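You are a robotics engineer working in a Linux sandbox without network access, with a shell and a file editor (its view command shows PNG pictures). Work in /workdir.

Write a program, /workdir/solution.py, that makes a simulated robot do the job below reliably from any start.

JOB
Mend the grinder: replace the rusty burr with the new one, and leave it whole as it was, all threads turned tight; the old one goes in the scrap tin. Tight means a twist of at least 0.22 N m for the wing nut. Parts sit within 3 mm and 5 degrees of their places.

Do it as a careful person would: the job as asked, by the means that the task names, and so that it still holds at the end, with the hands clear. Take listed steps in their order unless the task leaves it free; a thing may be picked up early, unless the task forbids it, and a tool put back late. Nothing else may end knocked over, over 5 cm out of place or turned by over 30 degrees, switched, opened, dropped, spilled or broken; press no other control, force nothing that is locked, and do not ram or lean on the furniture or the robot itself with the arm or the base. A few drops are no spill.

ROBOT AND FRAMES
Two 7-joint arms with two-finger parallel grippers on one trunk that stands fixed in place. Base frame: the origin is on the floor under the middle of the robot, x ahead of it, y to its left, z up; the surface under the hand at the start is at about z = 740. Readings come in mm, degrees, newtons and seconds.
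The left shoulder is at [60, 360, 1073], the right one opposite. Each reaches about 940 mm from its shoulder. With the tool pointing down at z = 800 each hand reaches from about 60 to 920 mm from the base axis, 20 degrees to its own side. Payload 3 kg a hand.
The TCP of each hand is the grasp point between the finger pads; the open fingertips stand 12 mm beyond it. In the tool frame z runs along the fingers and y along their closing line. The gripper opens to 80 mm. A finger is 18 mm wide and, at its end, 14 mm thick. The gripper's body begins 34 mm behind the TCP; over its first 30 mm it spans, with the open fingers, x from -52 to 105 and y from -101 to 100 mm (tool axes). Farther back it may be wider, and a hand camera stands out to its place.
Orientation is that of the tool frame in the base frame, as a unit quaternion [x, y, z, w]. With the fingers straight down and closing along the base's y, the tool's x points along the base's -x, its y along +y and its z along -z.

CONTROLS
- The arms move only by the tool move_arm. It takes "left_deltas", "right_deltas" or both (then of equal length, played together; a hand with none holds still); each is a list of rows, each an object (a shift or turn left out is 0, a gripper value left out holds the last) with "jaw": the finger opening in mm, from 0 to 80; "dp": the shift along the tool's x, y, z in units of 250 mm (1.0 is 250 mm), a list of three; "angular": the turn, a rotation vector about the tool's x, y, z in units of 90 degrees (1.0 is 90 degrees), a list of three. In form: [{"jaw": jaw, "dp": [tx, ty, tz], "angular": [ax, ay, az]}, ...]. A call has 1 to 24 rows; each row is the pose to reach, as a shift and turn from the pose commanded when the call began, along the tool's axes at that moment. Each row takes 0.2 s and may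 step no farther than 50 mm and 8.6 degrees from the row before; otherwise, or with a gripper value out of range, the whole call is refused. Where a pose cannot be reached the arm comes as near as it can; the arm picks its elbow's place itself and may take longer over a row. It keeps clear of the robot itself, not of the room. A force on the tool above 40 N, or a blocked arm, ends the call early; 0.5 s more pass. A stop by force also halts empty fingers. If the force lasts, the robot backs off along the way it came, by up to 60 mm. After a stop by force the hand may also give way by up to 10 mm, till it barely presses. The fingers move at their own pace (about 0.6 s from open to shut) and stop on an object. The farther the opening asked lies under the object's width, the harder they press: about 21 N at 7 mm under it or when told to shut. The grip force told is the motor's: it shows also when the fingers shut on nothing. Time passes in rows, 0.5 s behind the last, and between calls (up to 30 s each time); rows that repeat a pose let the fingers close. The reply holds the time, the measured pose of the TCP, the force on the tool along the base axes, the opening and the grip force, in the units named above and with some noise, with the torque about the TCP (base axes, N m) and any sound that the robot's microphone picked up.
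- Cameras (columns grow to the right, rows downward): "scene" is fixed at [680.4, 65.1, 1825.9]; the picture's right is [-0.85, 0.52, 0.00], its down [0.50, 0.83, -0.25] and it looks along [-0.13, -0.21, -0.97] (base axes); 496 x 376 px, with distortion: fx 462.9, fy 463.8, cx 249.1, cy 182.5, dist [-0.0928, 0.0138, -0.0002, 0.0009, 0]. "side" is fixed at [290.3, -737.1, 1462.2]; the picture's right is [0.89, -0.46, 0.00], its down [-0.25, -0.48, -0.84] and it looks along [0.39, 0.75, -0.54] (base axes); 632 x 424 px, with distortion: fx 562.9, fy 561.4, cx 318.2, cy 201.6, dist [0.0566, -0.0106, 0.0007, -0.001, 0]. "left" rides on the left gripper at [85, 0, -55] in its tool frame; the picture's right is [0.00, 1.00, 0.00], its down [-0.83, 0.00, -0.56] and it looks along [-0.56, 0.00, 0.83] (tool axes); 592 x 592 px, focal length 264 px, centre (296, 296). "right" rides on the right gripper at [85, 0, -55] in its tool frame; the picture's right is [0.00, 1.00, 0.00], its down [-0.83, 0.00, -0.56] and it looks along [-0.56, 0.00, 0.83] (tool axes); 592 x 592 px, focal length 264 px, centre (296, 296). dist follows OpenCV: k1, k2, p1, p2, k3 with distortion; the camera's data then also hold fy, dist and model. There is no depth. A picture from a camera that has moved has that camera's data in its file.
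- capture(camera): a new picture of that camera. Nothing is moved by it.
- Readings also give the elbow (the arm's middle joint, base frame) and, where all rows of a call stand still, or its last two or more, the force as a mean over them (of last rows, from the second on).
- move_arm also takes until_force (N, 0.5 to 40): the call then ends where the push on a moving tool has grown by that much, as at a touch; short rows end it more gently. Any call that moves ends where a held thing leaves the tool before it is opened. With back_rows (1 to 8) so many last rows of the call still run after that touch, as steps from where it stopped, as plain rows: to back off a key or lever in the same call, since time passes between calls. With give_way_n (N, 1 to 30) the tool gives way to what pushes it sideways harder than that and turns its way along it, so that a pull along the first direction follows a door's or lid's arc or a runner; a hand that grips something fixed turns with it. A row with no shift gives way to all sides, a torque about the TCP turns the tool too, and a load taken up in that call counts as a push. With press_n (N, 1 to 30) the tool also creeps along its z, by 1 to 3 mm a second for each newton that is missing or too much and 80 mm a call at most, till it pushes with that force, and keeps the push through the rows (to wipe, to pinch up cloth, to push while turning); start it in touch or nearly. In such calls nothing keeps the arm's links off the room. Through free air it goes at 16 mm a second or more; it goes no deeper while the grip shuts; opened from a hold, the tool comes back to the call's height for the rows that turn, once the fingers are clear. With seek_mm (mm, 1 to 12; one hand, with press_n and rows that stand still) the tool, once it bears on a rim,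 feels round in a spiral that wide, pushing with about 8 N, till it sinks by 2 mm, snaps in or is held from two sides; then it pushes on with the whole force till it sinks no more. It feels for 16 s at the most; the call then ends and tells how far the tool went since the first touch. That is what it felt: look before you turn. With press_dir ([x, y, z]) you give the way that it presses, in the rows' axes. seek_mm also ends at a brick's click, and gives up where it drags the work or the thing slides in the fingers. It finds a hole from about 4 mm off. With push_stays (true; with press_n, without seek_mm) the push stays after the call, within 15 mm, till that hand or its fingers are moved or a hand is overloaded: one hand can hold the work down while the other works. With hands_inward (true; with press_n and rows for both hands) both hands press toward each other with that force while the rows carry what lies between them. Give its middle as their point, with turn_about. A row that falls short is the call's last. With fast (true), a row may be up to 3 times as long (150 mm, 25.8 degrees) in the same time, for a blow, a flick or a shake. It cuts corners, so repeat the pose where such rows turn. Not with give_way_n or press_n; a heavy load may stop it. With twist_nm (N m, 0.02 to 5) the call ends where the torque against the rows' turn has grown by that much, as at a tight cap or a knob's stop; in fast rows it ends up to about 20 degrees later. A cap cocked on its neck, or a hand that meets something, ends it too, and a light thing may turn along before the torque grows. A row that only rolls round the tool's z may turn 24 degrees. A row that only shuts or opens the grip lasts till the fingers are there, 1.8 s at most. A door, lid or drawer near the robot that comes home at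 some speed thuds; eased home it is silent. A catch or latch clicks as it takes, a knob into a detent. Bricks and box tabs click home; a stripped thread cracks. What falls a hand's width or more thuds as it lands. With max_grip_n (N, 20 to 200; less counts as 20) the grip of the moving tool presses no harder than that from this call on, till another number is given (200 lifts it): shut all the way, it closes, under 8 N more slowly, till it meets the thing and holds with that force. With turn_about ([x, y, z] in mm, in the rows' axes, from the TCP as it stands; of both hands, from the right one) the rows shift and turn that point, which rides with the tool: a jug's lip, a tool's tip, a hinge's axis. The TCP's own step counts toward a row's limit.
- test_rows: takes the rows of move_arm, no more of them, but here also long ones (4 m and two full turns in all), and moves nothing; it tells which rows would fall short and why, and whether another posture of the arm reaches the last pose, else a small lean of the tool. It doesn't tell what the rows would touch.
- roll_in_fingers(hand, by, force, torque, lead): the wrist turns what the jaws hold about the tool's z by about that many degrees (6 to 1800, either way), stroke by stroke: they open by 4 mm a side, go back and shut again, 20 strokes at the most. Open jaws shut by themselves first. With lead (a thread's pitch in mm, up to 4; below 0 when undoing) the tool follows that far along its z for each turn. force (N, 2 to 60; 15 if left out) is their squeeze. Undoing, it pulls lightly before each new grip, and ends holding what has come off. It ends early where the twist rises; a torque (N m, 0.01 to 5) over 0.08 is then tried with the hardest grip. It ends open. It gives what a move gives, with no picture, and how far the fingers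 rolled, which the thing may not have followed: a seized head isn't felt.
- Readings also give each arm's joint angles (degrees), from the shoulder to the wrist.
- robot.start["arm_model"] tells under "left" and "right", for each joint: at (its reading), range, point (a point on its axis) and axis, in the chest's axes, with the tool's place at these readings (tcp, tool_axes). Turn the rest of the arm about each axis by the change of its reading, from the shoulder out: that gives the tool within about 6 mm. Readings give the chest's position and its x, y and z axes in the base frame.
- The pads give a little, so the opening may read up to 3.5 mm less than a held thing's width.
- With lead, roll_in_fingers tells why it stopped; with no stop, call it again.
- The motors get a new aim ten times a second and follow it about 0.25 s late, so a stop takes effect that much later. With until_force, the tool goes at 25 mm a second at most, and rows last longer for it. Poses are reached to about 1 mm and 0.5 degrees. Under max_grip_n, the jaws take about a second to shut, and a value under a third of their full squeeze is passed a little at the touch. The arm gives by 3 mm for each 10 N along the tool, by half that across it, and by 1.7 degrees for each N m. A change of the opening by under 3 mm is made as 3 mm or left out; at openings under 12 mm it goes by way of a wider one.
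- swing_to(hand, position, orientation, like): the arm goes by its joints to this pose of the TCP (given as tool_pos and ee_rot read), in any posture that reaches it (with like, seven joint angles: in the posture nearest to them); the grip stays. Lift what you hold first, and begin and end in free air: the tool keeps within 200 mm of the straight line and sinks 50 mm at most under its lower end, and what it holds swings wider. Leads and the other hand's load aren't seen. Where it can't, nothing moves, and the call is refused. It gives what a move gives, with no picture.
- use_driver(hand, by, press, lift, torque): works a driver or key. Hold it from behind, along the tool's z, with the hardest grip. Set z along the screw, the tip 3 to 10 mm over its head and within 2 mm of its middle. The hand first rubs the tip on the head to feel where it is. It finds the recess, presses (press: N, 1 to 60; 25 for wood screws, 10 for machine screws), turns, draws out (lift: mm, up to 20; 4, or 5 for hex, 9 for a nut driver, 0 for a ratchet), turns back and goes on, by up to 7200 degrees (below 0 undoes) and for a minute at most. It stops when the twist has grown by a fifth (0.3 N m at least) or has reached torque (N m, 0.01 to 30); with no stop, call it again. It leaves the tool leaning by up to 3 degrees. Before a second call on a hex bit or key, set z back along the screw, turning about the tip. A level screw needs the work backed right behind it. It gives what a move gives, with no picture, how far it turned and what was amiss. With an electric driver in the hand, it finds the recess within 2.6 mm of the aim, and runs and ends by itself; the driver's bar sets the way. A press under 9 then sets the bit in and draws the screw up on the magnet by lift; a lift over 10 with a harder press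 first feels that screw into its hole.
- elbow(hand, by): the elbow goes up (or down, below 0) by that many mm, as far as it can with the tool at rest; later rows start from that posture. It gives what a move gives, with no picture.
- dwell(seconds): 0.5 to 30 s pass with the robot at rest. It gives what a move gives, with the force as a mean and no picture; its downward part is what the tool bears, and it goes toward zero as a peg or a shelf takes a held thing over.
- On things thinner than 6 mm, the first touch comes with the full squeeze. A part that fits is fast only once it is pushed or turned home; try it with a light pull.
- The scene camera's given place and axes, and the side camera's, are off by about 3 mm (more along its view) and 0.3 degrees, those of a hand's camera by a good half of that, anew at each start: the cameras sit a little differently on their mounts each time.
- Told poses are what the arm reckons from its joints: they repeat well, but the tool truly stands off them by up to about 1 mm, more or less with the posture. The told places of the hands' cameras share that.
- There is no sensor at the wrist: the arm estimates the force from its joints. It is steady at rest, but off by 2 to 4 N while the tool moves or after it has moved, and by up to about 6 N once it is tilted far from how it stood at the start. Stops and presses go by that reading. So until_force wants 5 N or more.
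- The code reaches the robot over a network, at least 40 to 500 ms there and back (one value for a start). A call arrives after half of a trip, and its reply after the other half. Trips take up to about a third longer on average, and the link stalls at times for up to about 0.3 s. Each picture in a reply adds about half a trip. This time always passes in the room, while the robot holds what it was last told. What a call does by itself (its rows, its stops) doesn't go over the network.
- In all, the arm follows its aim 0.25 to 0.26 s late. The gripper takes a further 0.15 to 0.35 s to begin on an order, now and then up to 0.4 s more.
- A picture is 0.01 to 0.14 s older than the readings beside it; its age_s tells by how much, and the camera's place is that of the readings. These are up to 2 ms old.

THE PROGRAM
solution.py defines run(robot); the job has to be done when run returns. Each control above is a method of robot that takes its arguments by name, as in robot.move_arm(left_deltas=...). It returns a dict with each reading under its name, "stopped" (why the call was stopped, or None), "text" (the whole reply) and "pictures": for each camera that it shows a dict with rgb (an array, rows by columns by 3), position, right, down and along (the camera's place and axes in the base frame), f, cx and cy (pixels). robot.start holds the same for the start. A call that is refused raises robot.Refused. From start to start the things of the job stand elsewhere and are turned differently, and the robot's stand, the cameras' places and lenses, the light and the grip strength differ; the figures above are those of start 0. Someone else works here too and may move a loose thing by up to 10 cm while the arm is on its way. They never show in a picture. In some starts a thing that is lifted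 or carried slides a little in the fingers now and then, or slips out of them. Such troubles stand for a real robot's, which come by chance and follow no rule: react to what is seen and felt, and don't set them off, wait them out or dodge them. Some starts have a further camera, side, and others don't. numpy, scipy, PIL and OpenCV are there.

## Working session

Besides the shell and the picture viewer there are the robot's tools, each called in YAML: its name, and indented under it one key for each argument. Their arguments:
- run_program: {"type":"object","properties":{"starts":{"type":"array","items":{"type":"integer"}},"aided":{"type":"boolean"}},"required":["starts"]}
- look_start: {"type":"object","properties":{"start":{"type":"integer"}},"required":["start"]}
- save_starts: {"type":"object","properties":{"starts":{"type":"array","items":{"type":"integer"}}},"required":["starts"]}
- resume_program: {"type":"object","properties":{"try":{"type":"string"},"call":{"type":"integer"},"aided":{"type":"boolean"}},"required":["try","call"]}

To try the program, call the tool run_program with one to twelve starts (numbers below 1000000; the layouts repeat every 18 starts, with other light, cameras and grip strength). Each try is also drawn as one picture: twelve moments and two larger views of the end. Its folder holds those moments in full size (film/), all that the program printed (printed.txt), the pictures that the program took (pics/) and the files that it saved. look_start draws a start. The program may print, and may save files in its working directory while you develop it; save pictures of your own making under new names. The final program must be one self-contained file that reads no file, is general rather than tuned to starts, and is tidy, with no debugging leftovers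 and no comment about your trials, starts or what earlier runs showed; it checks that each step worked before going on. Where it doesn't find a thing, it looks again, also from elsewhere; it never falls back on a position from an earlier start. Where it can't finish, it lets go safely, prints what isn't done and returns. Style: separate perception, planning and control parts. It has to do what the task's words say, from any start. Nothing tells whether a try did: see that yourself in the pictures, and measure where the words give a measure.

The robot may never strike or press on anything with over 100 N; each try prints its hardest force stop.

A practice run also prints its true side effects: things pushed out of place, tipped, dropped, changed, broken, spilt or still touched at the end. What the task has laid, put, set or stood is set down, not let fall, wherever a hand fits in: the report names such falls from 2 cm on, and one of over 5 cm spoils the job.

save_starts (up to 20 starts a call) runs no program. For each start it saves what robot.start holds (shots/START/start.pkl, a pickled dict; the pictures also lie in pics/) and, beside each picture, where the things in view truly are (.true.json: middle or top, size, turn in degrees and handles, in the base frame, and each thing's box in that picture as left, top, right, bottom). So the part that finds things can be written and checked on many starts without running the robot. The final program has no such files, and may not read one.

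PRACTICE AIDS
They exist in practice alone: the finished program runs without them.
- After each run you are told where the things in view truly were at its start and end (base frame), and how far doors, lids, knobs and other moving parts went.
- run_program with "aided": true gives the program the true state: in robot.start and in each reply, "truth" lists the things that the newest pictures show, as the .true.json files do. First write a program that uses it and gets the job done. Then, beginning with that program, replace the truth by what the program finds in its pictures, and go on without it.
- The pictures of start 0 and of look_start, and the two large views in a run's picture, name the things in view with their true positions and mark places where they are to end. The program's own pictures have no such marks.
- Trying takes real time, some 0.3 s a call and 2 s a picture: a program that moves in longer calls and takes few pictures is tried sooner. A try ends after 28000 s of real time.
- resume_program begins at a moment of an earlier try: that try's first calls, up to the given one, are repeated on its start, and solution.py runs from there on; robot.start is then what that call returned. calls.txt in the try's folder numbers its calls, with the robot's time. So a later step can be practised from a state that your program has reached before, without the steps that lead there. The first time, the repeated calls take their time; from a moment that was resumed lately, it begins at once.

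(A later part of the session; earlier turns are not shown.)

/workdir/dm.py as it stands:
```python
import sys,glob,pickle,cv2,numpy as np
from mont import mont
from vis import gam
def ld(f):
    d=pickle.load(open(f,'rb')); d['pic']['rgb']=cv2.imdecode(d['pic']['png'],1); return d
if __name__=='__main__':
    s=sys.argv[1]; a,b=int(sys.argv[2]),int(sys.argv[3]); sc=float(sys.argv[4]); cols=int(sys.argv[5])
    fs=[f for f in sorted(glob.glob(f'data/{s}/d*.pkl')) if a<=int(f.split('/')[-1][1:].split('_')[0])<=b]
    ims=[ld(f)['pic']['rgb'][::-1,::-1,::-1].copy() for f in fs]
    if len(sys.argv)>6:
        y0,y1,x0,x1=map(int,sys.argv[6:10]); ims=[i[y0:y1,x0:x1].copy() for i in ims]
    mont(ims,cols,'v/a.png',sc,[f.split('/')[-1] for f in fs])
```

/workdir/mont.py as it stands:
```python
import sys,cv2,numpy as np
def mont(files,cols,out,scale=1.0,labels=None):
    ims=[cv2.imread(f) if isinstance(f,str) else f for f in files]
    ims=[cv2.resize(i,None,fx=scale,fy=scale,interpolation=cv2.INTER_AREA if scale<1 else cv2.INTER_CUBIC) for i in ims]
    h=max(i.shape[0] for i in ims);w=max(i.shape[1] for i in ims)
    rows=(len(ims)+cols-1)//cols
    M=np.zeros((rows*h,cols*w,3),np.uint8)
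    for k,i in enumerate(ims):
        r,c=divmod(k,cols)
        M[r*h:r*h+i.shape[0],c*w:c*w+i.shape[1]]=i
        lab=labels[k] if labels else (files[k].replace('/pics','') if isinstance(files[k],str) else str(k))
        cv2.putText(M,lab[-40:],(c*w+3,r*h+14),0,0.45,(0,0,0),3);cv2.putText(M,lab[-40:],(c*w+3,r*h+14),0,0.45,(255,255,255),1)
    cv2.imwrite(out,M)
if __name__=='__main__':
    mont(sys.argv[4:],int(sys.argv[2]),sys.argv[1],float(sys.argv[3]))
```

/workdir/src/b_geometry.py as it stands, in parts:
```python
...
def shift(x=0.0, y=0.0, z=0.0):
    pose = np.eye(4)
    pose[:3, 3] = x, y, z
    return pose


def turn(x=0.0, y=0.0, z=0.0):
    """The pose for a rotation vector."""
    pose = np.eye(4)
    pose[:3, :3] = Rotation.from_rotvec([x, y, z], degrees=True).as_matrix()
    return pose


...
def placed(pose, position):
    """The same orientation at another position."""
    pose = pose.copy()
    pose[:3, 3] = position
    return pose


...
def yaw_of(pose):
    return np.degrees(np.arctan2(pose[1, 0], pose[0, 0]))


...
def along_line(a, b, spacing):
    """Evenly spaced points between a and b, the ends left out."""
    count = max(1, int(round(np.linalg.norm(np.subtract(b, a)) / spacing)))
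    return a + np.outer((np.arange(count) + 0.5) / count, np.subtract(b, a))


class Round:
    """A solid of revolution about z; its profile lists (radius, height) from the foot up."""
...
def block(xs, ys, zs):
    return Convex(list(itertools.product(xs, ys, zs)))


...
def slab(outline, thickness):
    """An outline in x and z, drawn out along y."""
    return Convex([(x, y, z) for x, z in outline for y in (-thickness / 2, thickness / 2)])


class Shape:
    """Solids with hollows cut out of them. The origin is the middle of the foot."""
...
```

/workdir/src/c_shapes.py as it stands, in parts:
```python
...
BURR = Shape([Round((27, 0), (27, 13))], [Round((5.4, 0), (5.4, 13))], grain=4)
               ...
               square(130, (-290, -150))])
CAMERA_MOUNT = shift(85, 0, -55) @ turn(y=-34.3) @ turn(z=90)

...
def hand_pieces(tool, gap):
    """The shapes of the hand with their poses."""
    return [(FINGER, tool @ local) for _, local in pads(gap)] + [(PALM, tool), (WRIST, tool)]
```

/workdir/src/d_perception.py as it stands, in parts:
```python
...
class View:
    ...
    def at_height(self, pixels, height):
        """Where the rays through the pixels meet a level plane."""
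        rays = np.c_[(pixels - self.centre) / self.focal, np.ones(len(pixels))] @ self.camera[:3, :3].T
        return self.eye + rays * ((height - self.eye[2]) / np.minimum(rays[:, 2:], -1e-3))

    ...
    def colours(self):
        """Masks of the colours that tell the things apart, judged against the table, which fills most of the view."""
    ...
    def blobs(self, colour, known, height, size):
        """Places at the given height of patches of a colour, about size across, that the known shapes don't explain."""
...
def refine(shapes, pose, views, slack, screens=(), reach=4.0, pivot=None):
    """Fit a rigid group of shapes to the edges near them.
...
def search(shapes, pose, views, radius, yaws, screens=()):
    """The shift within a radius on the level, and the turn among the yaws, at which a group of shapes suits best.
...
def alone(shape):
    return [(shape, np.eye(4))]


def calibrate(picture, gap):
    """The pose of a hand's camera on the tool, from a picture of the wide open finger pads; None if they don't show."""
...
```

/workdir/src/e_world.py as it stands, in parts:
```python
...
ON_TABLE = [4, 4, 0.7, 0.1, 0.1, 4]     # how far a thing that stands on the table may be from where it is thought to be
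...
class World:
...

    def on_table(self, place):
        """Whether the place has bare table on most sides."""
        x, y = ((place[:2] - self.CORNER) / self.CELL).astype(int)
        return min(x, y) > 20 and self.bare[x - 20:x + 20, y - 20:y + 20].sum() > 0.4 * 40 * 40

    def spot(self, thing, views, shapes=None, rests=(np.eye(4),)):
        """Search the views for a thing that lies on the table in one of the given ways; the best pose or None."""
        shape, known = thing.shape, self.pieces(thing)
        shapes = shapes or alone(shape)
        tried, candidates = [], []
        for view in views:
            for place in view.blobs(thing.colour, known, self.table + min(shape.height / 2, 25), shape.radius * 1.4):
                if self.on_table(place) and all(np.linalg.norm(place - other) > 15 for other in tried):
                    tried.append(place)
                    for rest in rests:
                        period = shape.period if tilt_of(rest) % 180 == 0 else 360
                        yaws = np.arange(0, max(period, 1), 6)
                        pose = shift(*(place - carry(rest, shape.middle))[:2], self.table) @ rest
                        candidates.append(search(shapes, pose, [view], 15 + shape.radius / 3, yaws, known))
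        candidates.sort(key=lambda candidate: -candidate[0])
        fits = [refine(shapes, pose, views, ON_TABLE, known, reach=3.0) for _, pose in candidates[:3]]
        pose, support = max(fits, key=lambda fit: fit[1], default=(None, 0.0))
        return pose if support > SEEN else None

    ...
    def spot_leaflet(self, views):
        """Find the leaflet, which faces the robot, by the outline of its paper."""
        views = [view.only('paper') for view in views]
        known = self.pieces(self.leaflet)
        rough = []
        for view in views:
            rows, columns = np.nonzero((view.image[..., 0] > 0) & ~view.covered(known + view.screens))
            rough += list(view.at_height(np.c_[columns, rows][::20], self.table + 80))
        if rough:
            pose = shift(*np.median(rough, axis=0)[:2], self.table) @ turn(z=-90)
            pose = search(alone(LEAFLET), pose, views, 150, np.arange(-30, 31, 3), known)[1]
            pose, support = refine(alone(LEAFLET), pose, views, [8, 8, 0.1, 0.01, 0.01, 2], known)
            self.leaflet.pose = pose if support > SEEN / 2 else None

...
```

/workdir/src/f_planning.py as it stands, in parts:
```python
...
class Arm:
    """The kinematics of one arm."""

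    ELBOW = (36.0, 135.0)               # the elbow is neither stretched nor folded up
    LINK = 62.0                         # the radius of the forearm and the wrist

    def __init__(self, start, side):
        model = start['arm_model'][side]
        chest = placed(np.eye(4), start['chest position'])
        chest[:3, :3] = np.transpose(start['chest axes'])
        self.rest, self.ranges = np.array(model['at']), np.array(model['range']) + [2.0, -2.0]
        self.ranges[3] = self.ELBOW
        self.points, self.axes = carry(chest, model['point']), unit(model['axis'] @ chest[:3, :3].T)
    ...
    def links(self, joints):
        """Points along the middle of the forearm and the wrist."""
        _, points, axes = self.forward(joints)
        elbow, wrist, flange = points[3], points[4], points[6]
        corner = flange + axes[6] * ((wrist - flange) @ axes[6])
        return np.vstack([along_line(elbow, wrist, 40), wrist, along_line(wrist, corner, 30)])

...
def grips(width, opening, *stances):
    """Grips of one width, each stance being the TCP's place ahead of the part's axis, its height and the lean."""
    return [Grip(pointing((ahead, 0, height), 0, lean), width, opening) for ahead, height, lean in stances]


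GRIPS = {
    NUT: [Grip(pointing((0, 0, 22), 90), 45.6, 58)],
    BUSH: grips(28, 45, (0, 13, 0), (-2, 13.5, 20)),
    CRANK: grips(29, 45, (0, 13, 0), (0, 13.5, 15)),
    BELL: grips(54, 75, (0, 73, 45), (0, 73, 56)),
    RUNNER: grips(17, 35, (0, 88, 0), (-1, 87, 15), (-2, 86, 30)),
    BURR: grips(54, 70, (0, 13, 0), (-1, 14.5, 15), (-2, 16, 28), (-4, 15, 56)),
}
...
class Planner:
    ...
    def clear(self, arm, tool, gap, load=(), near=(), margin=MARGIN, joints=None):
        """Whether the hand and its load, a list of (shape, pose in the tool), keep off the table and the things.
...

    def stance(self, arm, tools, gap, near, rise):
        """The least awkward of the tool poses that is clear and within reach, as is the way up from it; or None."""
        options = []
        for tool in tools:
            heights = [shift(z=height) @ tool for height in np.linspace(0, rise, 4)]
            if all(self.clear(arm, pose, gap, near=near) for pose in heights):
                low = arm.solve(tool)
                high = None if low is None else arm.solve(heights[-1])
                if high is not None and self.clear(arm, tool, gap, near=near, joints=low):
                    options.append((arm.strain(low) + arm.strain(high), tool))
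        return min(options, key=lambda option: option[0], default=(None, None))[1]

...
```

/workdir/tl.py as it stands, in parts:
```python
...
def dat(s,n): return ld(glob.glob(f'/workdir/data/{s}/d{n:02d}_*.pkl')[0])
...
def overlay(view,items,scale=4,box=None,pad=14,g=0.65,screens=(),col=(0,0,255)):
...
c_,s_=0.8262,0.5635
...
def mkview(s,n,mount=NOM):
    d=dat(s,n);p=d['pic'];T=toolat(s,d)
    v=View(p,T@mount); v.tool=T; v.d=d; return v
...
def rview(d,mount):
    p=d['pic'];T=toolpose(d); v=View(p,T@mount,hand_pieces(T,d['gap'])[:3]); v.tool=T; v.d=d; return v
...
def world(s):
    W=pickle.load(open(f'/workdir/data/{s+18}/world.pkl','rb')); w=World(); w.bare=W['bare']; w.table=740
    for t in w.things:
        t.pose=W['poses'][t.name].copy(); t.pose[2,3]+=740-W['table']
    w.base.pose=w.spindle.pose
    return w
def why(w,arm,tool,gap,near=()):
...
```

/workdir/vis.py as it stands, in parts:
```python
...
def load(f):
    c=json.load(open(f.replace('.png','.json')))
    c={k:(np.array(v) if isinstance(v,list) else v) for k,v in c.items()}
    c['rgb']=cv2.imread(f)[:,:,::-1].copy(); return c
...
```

View /workdir/v/a.png

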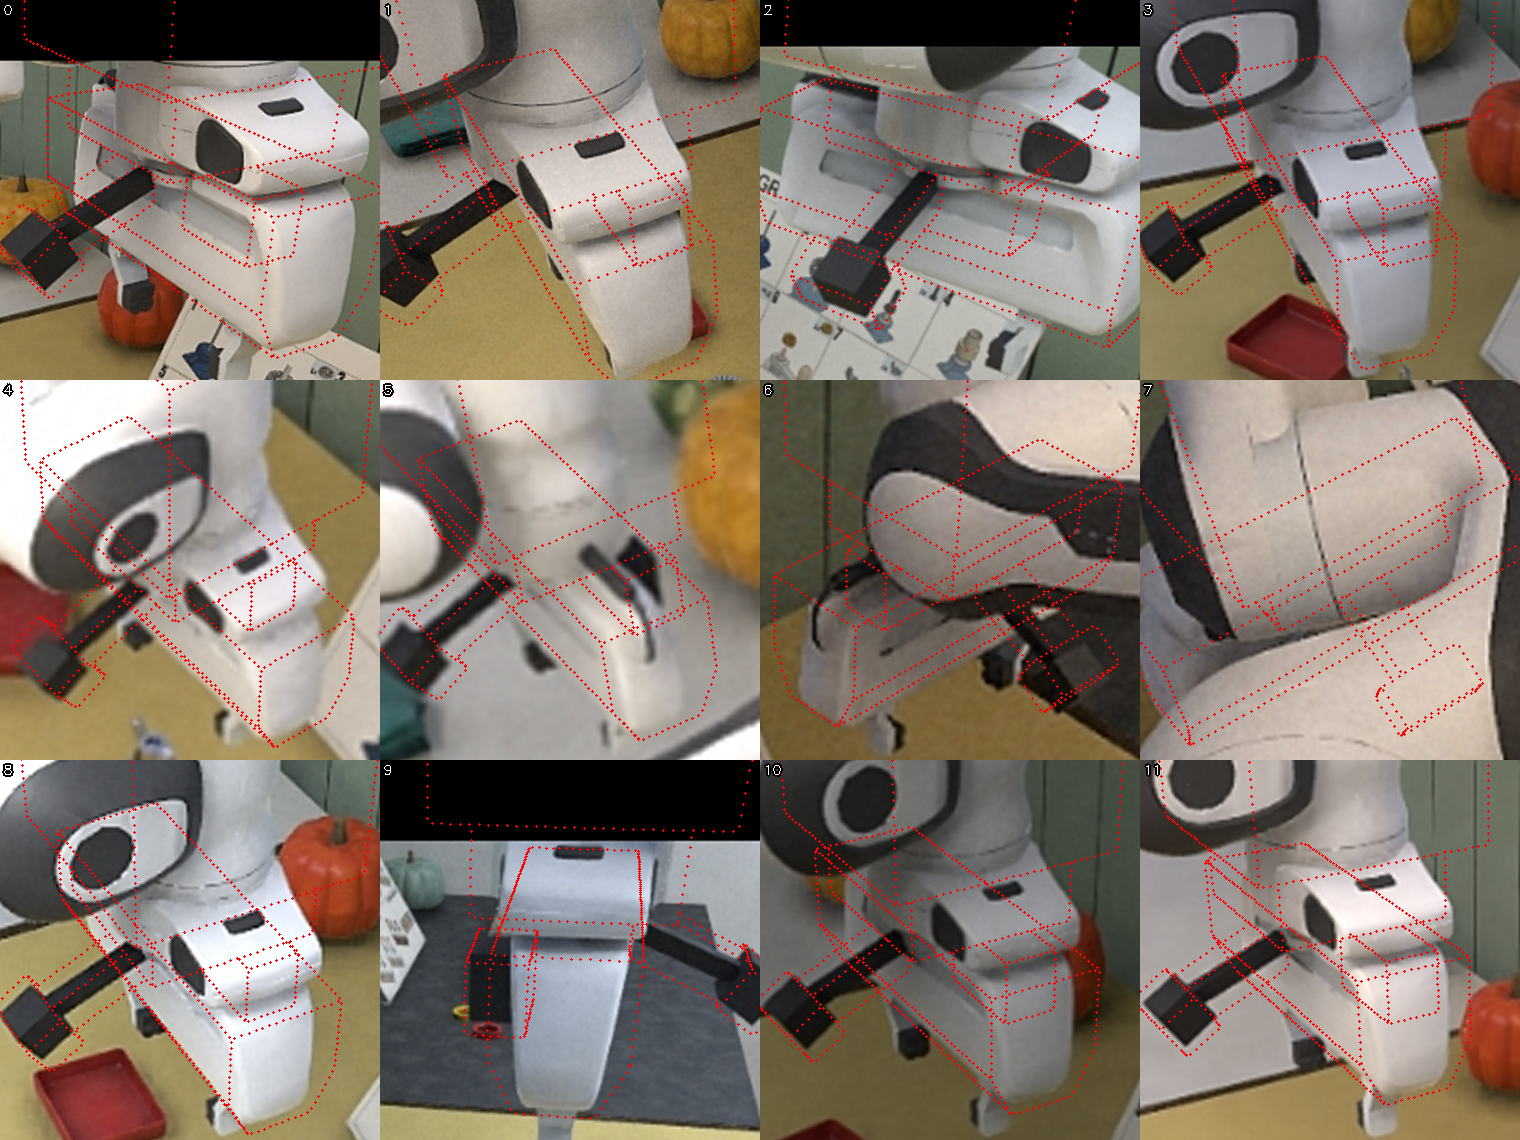

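```bash
cd /workdir; python3 - <<'E'
p='/workdir/src/c_shapes.py'; s=open(p).read()
a=s.index('PALM ='); b=s.index('CAMERA_MOUNT =')
s=s[:a]+'''PALM = Shape([slab([(side * x, z) for side in (-1, 1) for x, z in ((19, -34), (25, -60), (32, -100), (32, -137))], 204)])
WRIST = Shape([block((-52, -20), (-25, 25), (-82, -42)), slab([(74, -62), (96, -47), (111, -69), (89, -84)], 30),
               slab([(30, -90), (80, -62), (89, -80), (30, -107)], 16), Round((48, -290), (48, -107))])
'''+s[b:]
open(p,'w').write(s)
p='/workdir/src/f_planning.py'; s=open(p).read()
s=s.replace("LINK = 62.0 ","LINK = 52.0 ")
s=s.replace('''        return np.vstack([along_line(elbow, wrist, 40), wrist, along_line(wrist, corner, 30)])''','''        bulge = wrist + 78 * axes[5] * np.sign(self.axes[0, 2])
        return np.vstack([along_line(*ends, 20) for ends in ((elbow, bulge), (bulge, wrist), (wrist, corner))])''')
s=s.replace("BURR: grips(54, 70, (0, 13, 0), (-1, 14.5, 15), (-2, 16, 28), (-4, 15, 56)),","BURR: grips(54, 70, (0, 13, 0), (-1, 14.5, 15), (-2, 16, 28), (-4, 15, 56), (1, 14.5, -12), (2, 16, -24), (0, 16.5, 0)),")
s=s.replace("def stance(self, arm, tools, gap, near, rise):","def stance(self, arm, tools, gap, near, rise, margin=MARGIN):").replace("self.clear(arm, pose, gap, near=near) for","self.clear(arm, pose, gap, near=near, margin=margin) for").replace("near=near, joints=low","near=near, margin=margin, joints=low")
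open(p,'w').write(s)
E
cat > t.py <<'E'
from tl import *
for s in (5,10):
    w=world(s); st=pickle.load(open(f'shots/{s}/start.pkl','rb')); R=Arm(st,'right')
    for p in w.grinder[2:]: p.pose=None
    for g in GRIPS[BURR]:
      for yaw in range(-90,230,10):
        o=why(w,R,placed(turn(z=yaw),w.new_burr.pose[:3,3])@g.tool,70,[w.new_burr])
        if not any(x.endswith(('<-1','<1','noIK')) or (x.startswith('link') and float(x.split()[-1])<-3) for x in o) and (s==10 or len(o)==0): print(s,yaw,g.tool[:3,3],'%.0f'%(np.degrees(np.arcsin(g.tool[0,2]))),o)
E
python3 t.py
```

```text
5 120 [-1.   0.  14.5] 15 []
5 130 [-1.   0.  14.5] 15 []
5 -60 [ 1.   0.  14.5] -12 []
5 -50 [ 1.   0.  14.5] -12 []
5 -40 [ 1.   0.  14.5] -12 []
5 -30 [ 1.   0.  14.5] -12 []
5 -20 [ 1.   0.  14.5] -12 []
5 -10 [ 1.   0.  14.5] -12 []
5 40 [ 1.   0.  14.5] -12 []
5 50 [ 1.   0.  14.5] -12 []
5 -60 [ 2.  0. 16.] -24 []
5 -50 [ 2.  0. 16.] -24 []
```

```bash
cd /workdir; cat > t.py <<'E'
from tl import *
import json
for s in range(18):
    w=world(s); T={}
    for f in glob.glob(f'shots/{s}/pics/*.true.json'):
        j=json.load(open(f)); j=j if isinstance(j,list) else j.get('things',j)
        for t in j: T[t['name']]=t
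    t=T['grinder leaflet']; print(s,t['centre'],t['yaw'],t['size'],'| est',w.leaflet.middle,'%.0f'%yaw_of(w.leaflet.pose))
    if s==10: print({k:{a:b for a,b in v.items() if a!='box'} for k,v in T.items()})
E
python3 t.py; python3 dm.py 28 1 4 0.8 2
```

```text
Traceback (most recent call last):
  File "/workdir/t.py", line 8, in <module>
    t=T['grinder leaflet']; print(s,t['centre'],t['yaw'],t['size'],'| est',w.leaflet.middle,'%.0f'%yaw_of(w.leaflet.pose))
      ~^^^^^^^^^^^^^^^^^^^
KeyError: 'grinder leaflet'
```

```bash
cd /workdir; ls shots/10 shots/10/pics; cat > t.py <<'E'
from tl import *
for s in range(18):
    w=world(s); T={}
    for n in (1,2,3,4):
        for t in dat(s+18,n)['truth']: T[t['name']]=t
    t=T.get('grinder leaflet'); print(s,t and (t['centre'],t['yaw']),'| est',w.leaflet.middle,'%.0f'%yaw_of(w.leaflet.pose))
    if s==10: print({k:{a:b for a,b in v.items() if a!='box'} for k,v in T.items() if 'leaf' in k or k=='burr'})
E
python3 t.py
```

```text
shots/10:
pics
start.pkl

shots/10/pics:
000_left.json
000_left.png
000_left.true.json
000_right.json
000_right.png
000_right.true.json
000_scene.json
000_scene.png
000_scene.true.json
000_side.json
000_side.png
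000_side.true.json
0 None | est [ 856.   -193.5   872.51] -80
1 None | est [1001.15 -241.51  872.5 ] -88
2 None | est [941.91 -50.88 872.53] -101
3 None | est [ 947.53 -106.39  872.57] -79
4 None | est [956.92 -16.39 872.52] -99
5 None | est [ 940.34 -267.4   872.5 ] -96
6 None | est [ 929.   -328.63  872.52] -82
7 None | est [ 934.   -209.44  872.51] -98
8 None | est [988.85  32.82 872.54] -99
9 None | est [ 962.33 -248.45  872.52] -84
10 None | est [ 963.15 -199.78  872.49] -82
{'burr': {'name': 'burr', 'centre': [806.0, -142.0, 746.0], 'size': [54.0, 54.0, 13.0], 'yaw': -36.0, 'tilt': 0, 'foot_top_z': [740.0, 753.0]}}
11 None | est [1052.7   -22.31  872.51] -90
12 None | est [ 913.97 -325.95  872.52] -74
13 None | est [1031.74   79.56  872.51] -91
14 None | est [ 925.71 -154.03  872.56] -76
15 None | est [966.49 -70.94 872.53] -86
16 None | est [ 897.11 -220.23  872.55] -82
17 None | est [ 872.88 -169.95  872.51] -98
```

View /workdir/v/a.png

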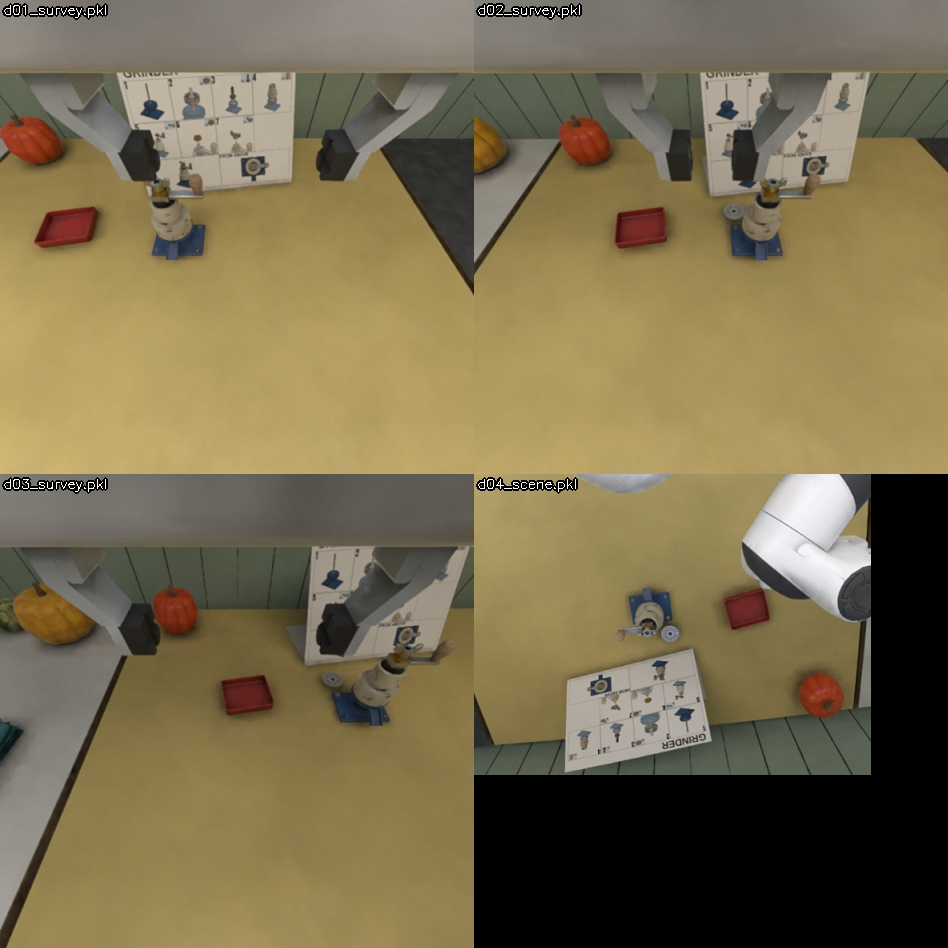

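```bash
cd /workdir; cat > t.py <<'E'
from tl import *
ims=[]
for s in (18,22,28):
    w=world(s-18); ds=[dat(s,n) for n in (1,2,3)]; m=calibrate(ds[0]['pic'],ds[0]['gap'])
    for d in ds:
        v=rview(d,m); im=overlay(v,[(LEAFLET,w.leaflet.pose)],1,box=(0,290,592,520),g=1)
        im[::-1,::-1][v.colours['paper'][290:520]]//=np.array([1,2,2],np.uint8)
        ims.append(im)
mont(ims,3,'v/a.png',0.85)
E
python3 t.py
```

```text
(no output)
```

View /workdir/v/a.png

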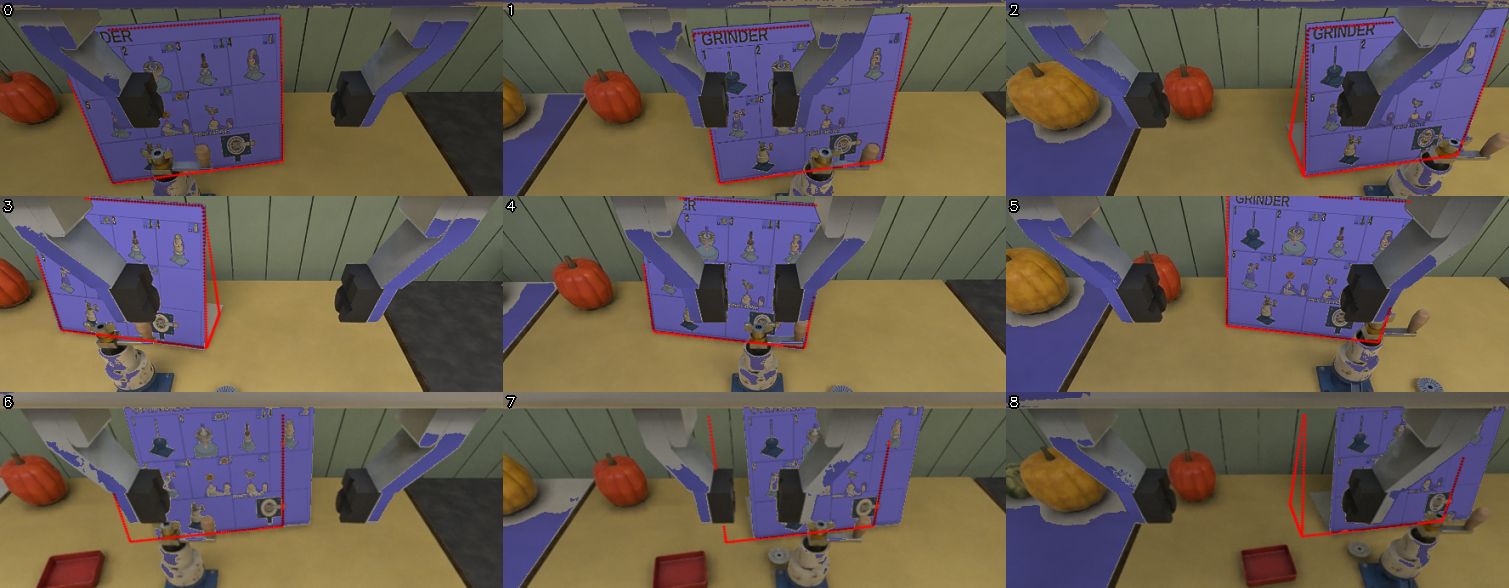

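```bash
cd /workdir; python3 - <<'E'
p='/workdir/src/e_world.py'; s=open(p).read()
a=s.index('    def on_table'); b=s.index('    def spot(')
s=s[:a]+'''    def on_table(self, places):
        """Those of the places that lie within the outline of the table."""
        outlines = cv2.findContours(self.bare.astype(np.uint8), cv2.RETR_EXTERNAL, cv2.CHAIN_APPROX_SIMPLE)[0]
        hull = cv2.convexHull(max(outlines, key=cv2.contourArea))
        return [place for place in places
                if cv2.pointPolygonTest(hull, tuple((place[:2] - self.CORNER)[::-1] / self.CELL), True) > 2]

'''+s[b:]
s=s.replace('''            for place in view.blobs(thing.colour, known, self.table + min(shape.height / 2, 25), shape.radius * 1.4):
                if self.on_table(place) and all(''','''            places = view.blobs(thing.colour, known, self.table + min(shape.height / 2, 25), shape.radius * 1.4)
            for place in self.on_table(places):
                if all(''')
s=s.replace("rough += list(view.at_height(np.c_[columns, rows][::20], self.table + 80))","rough += self.on_table(view.at_height(np.c_[columns, rows][::20], self.table + 80))")
open(p,'w').write(s)
E
cat > t.py <<'E'
from tl import *
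M=pickle.load(open('mounts.pkl','rb'))
ims=[];obs=[]
for s in (0,1,2):
    vs=[mkview(s,n,M[s]) for n in (28,)]
    for v in vs: v.screens=hand_pieces(v.tool,v.d['gap'])[:3]
    t=[t for t in vs[0].d['truth'] if 'top' in t][0]; print(t)
    pose=shift(*t['top'][:2],740)@turn(z=t['yaw'] if 'yaw' in t else 0)
    pose=search(alone(TIN),pose,vs,5,range(0,180,4))[1]
    pose,sup=refine(alone(TIN),pose,vs,ON_TABLE); print(pose[:3,3],yaw_of(pose),sup)
    ims.append(overlay(vs[0],[(TIN,pose)],500,pad=25))
mont(ims,3,'v/a.png')
E
python3 t.py
```

```text
{'name': 'scrap tin', 'top': [597.0, 129.0, 744.0], 'size': [108.0, 88.0], 'yaw': -57.0}
[600.28 130.26 739.25] -57.736348097194615 0.28852240617631497
{'name': 'scrap tin', 'top': [662.0, 108.0, 744.0], 'size': [108.0, 88.0], 'yaw': -92.0}
[661.42 106.36 739.15] -92.7375408804851 0.27899917471002067
{'name': 'scrap tin', 'top': [731.0, 179.0, 744.0], 'size': [108.0, 88.0], 'yaw': -101.0}
[729.97 181.88 738.58] -100.41708052975083 0.31670832803004356
```

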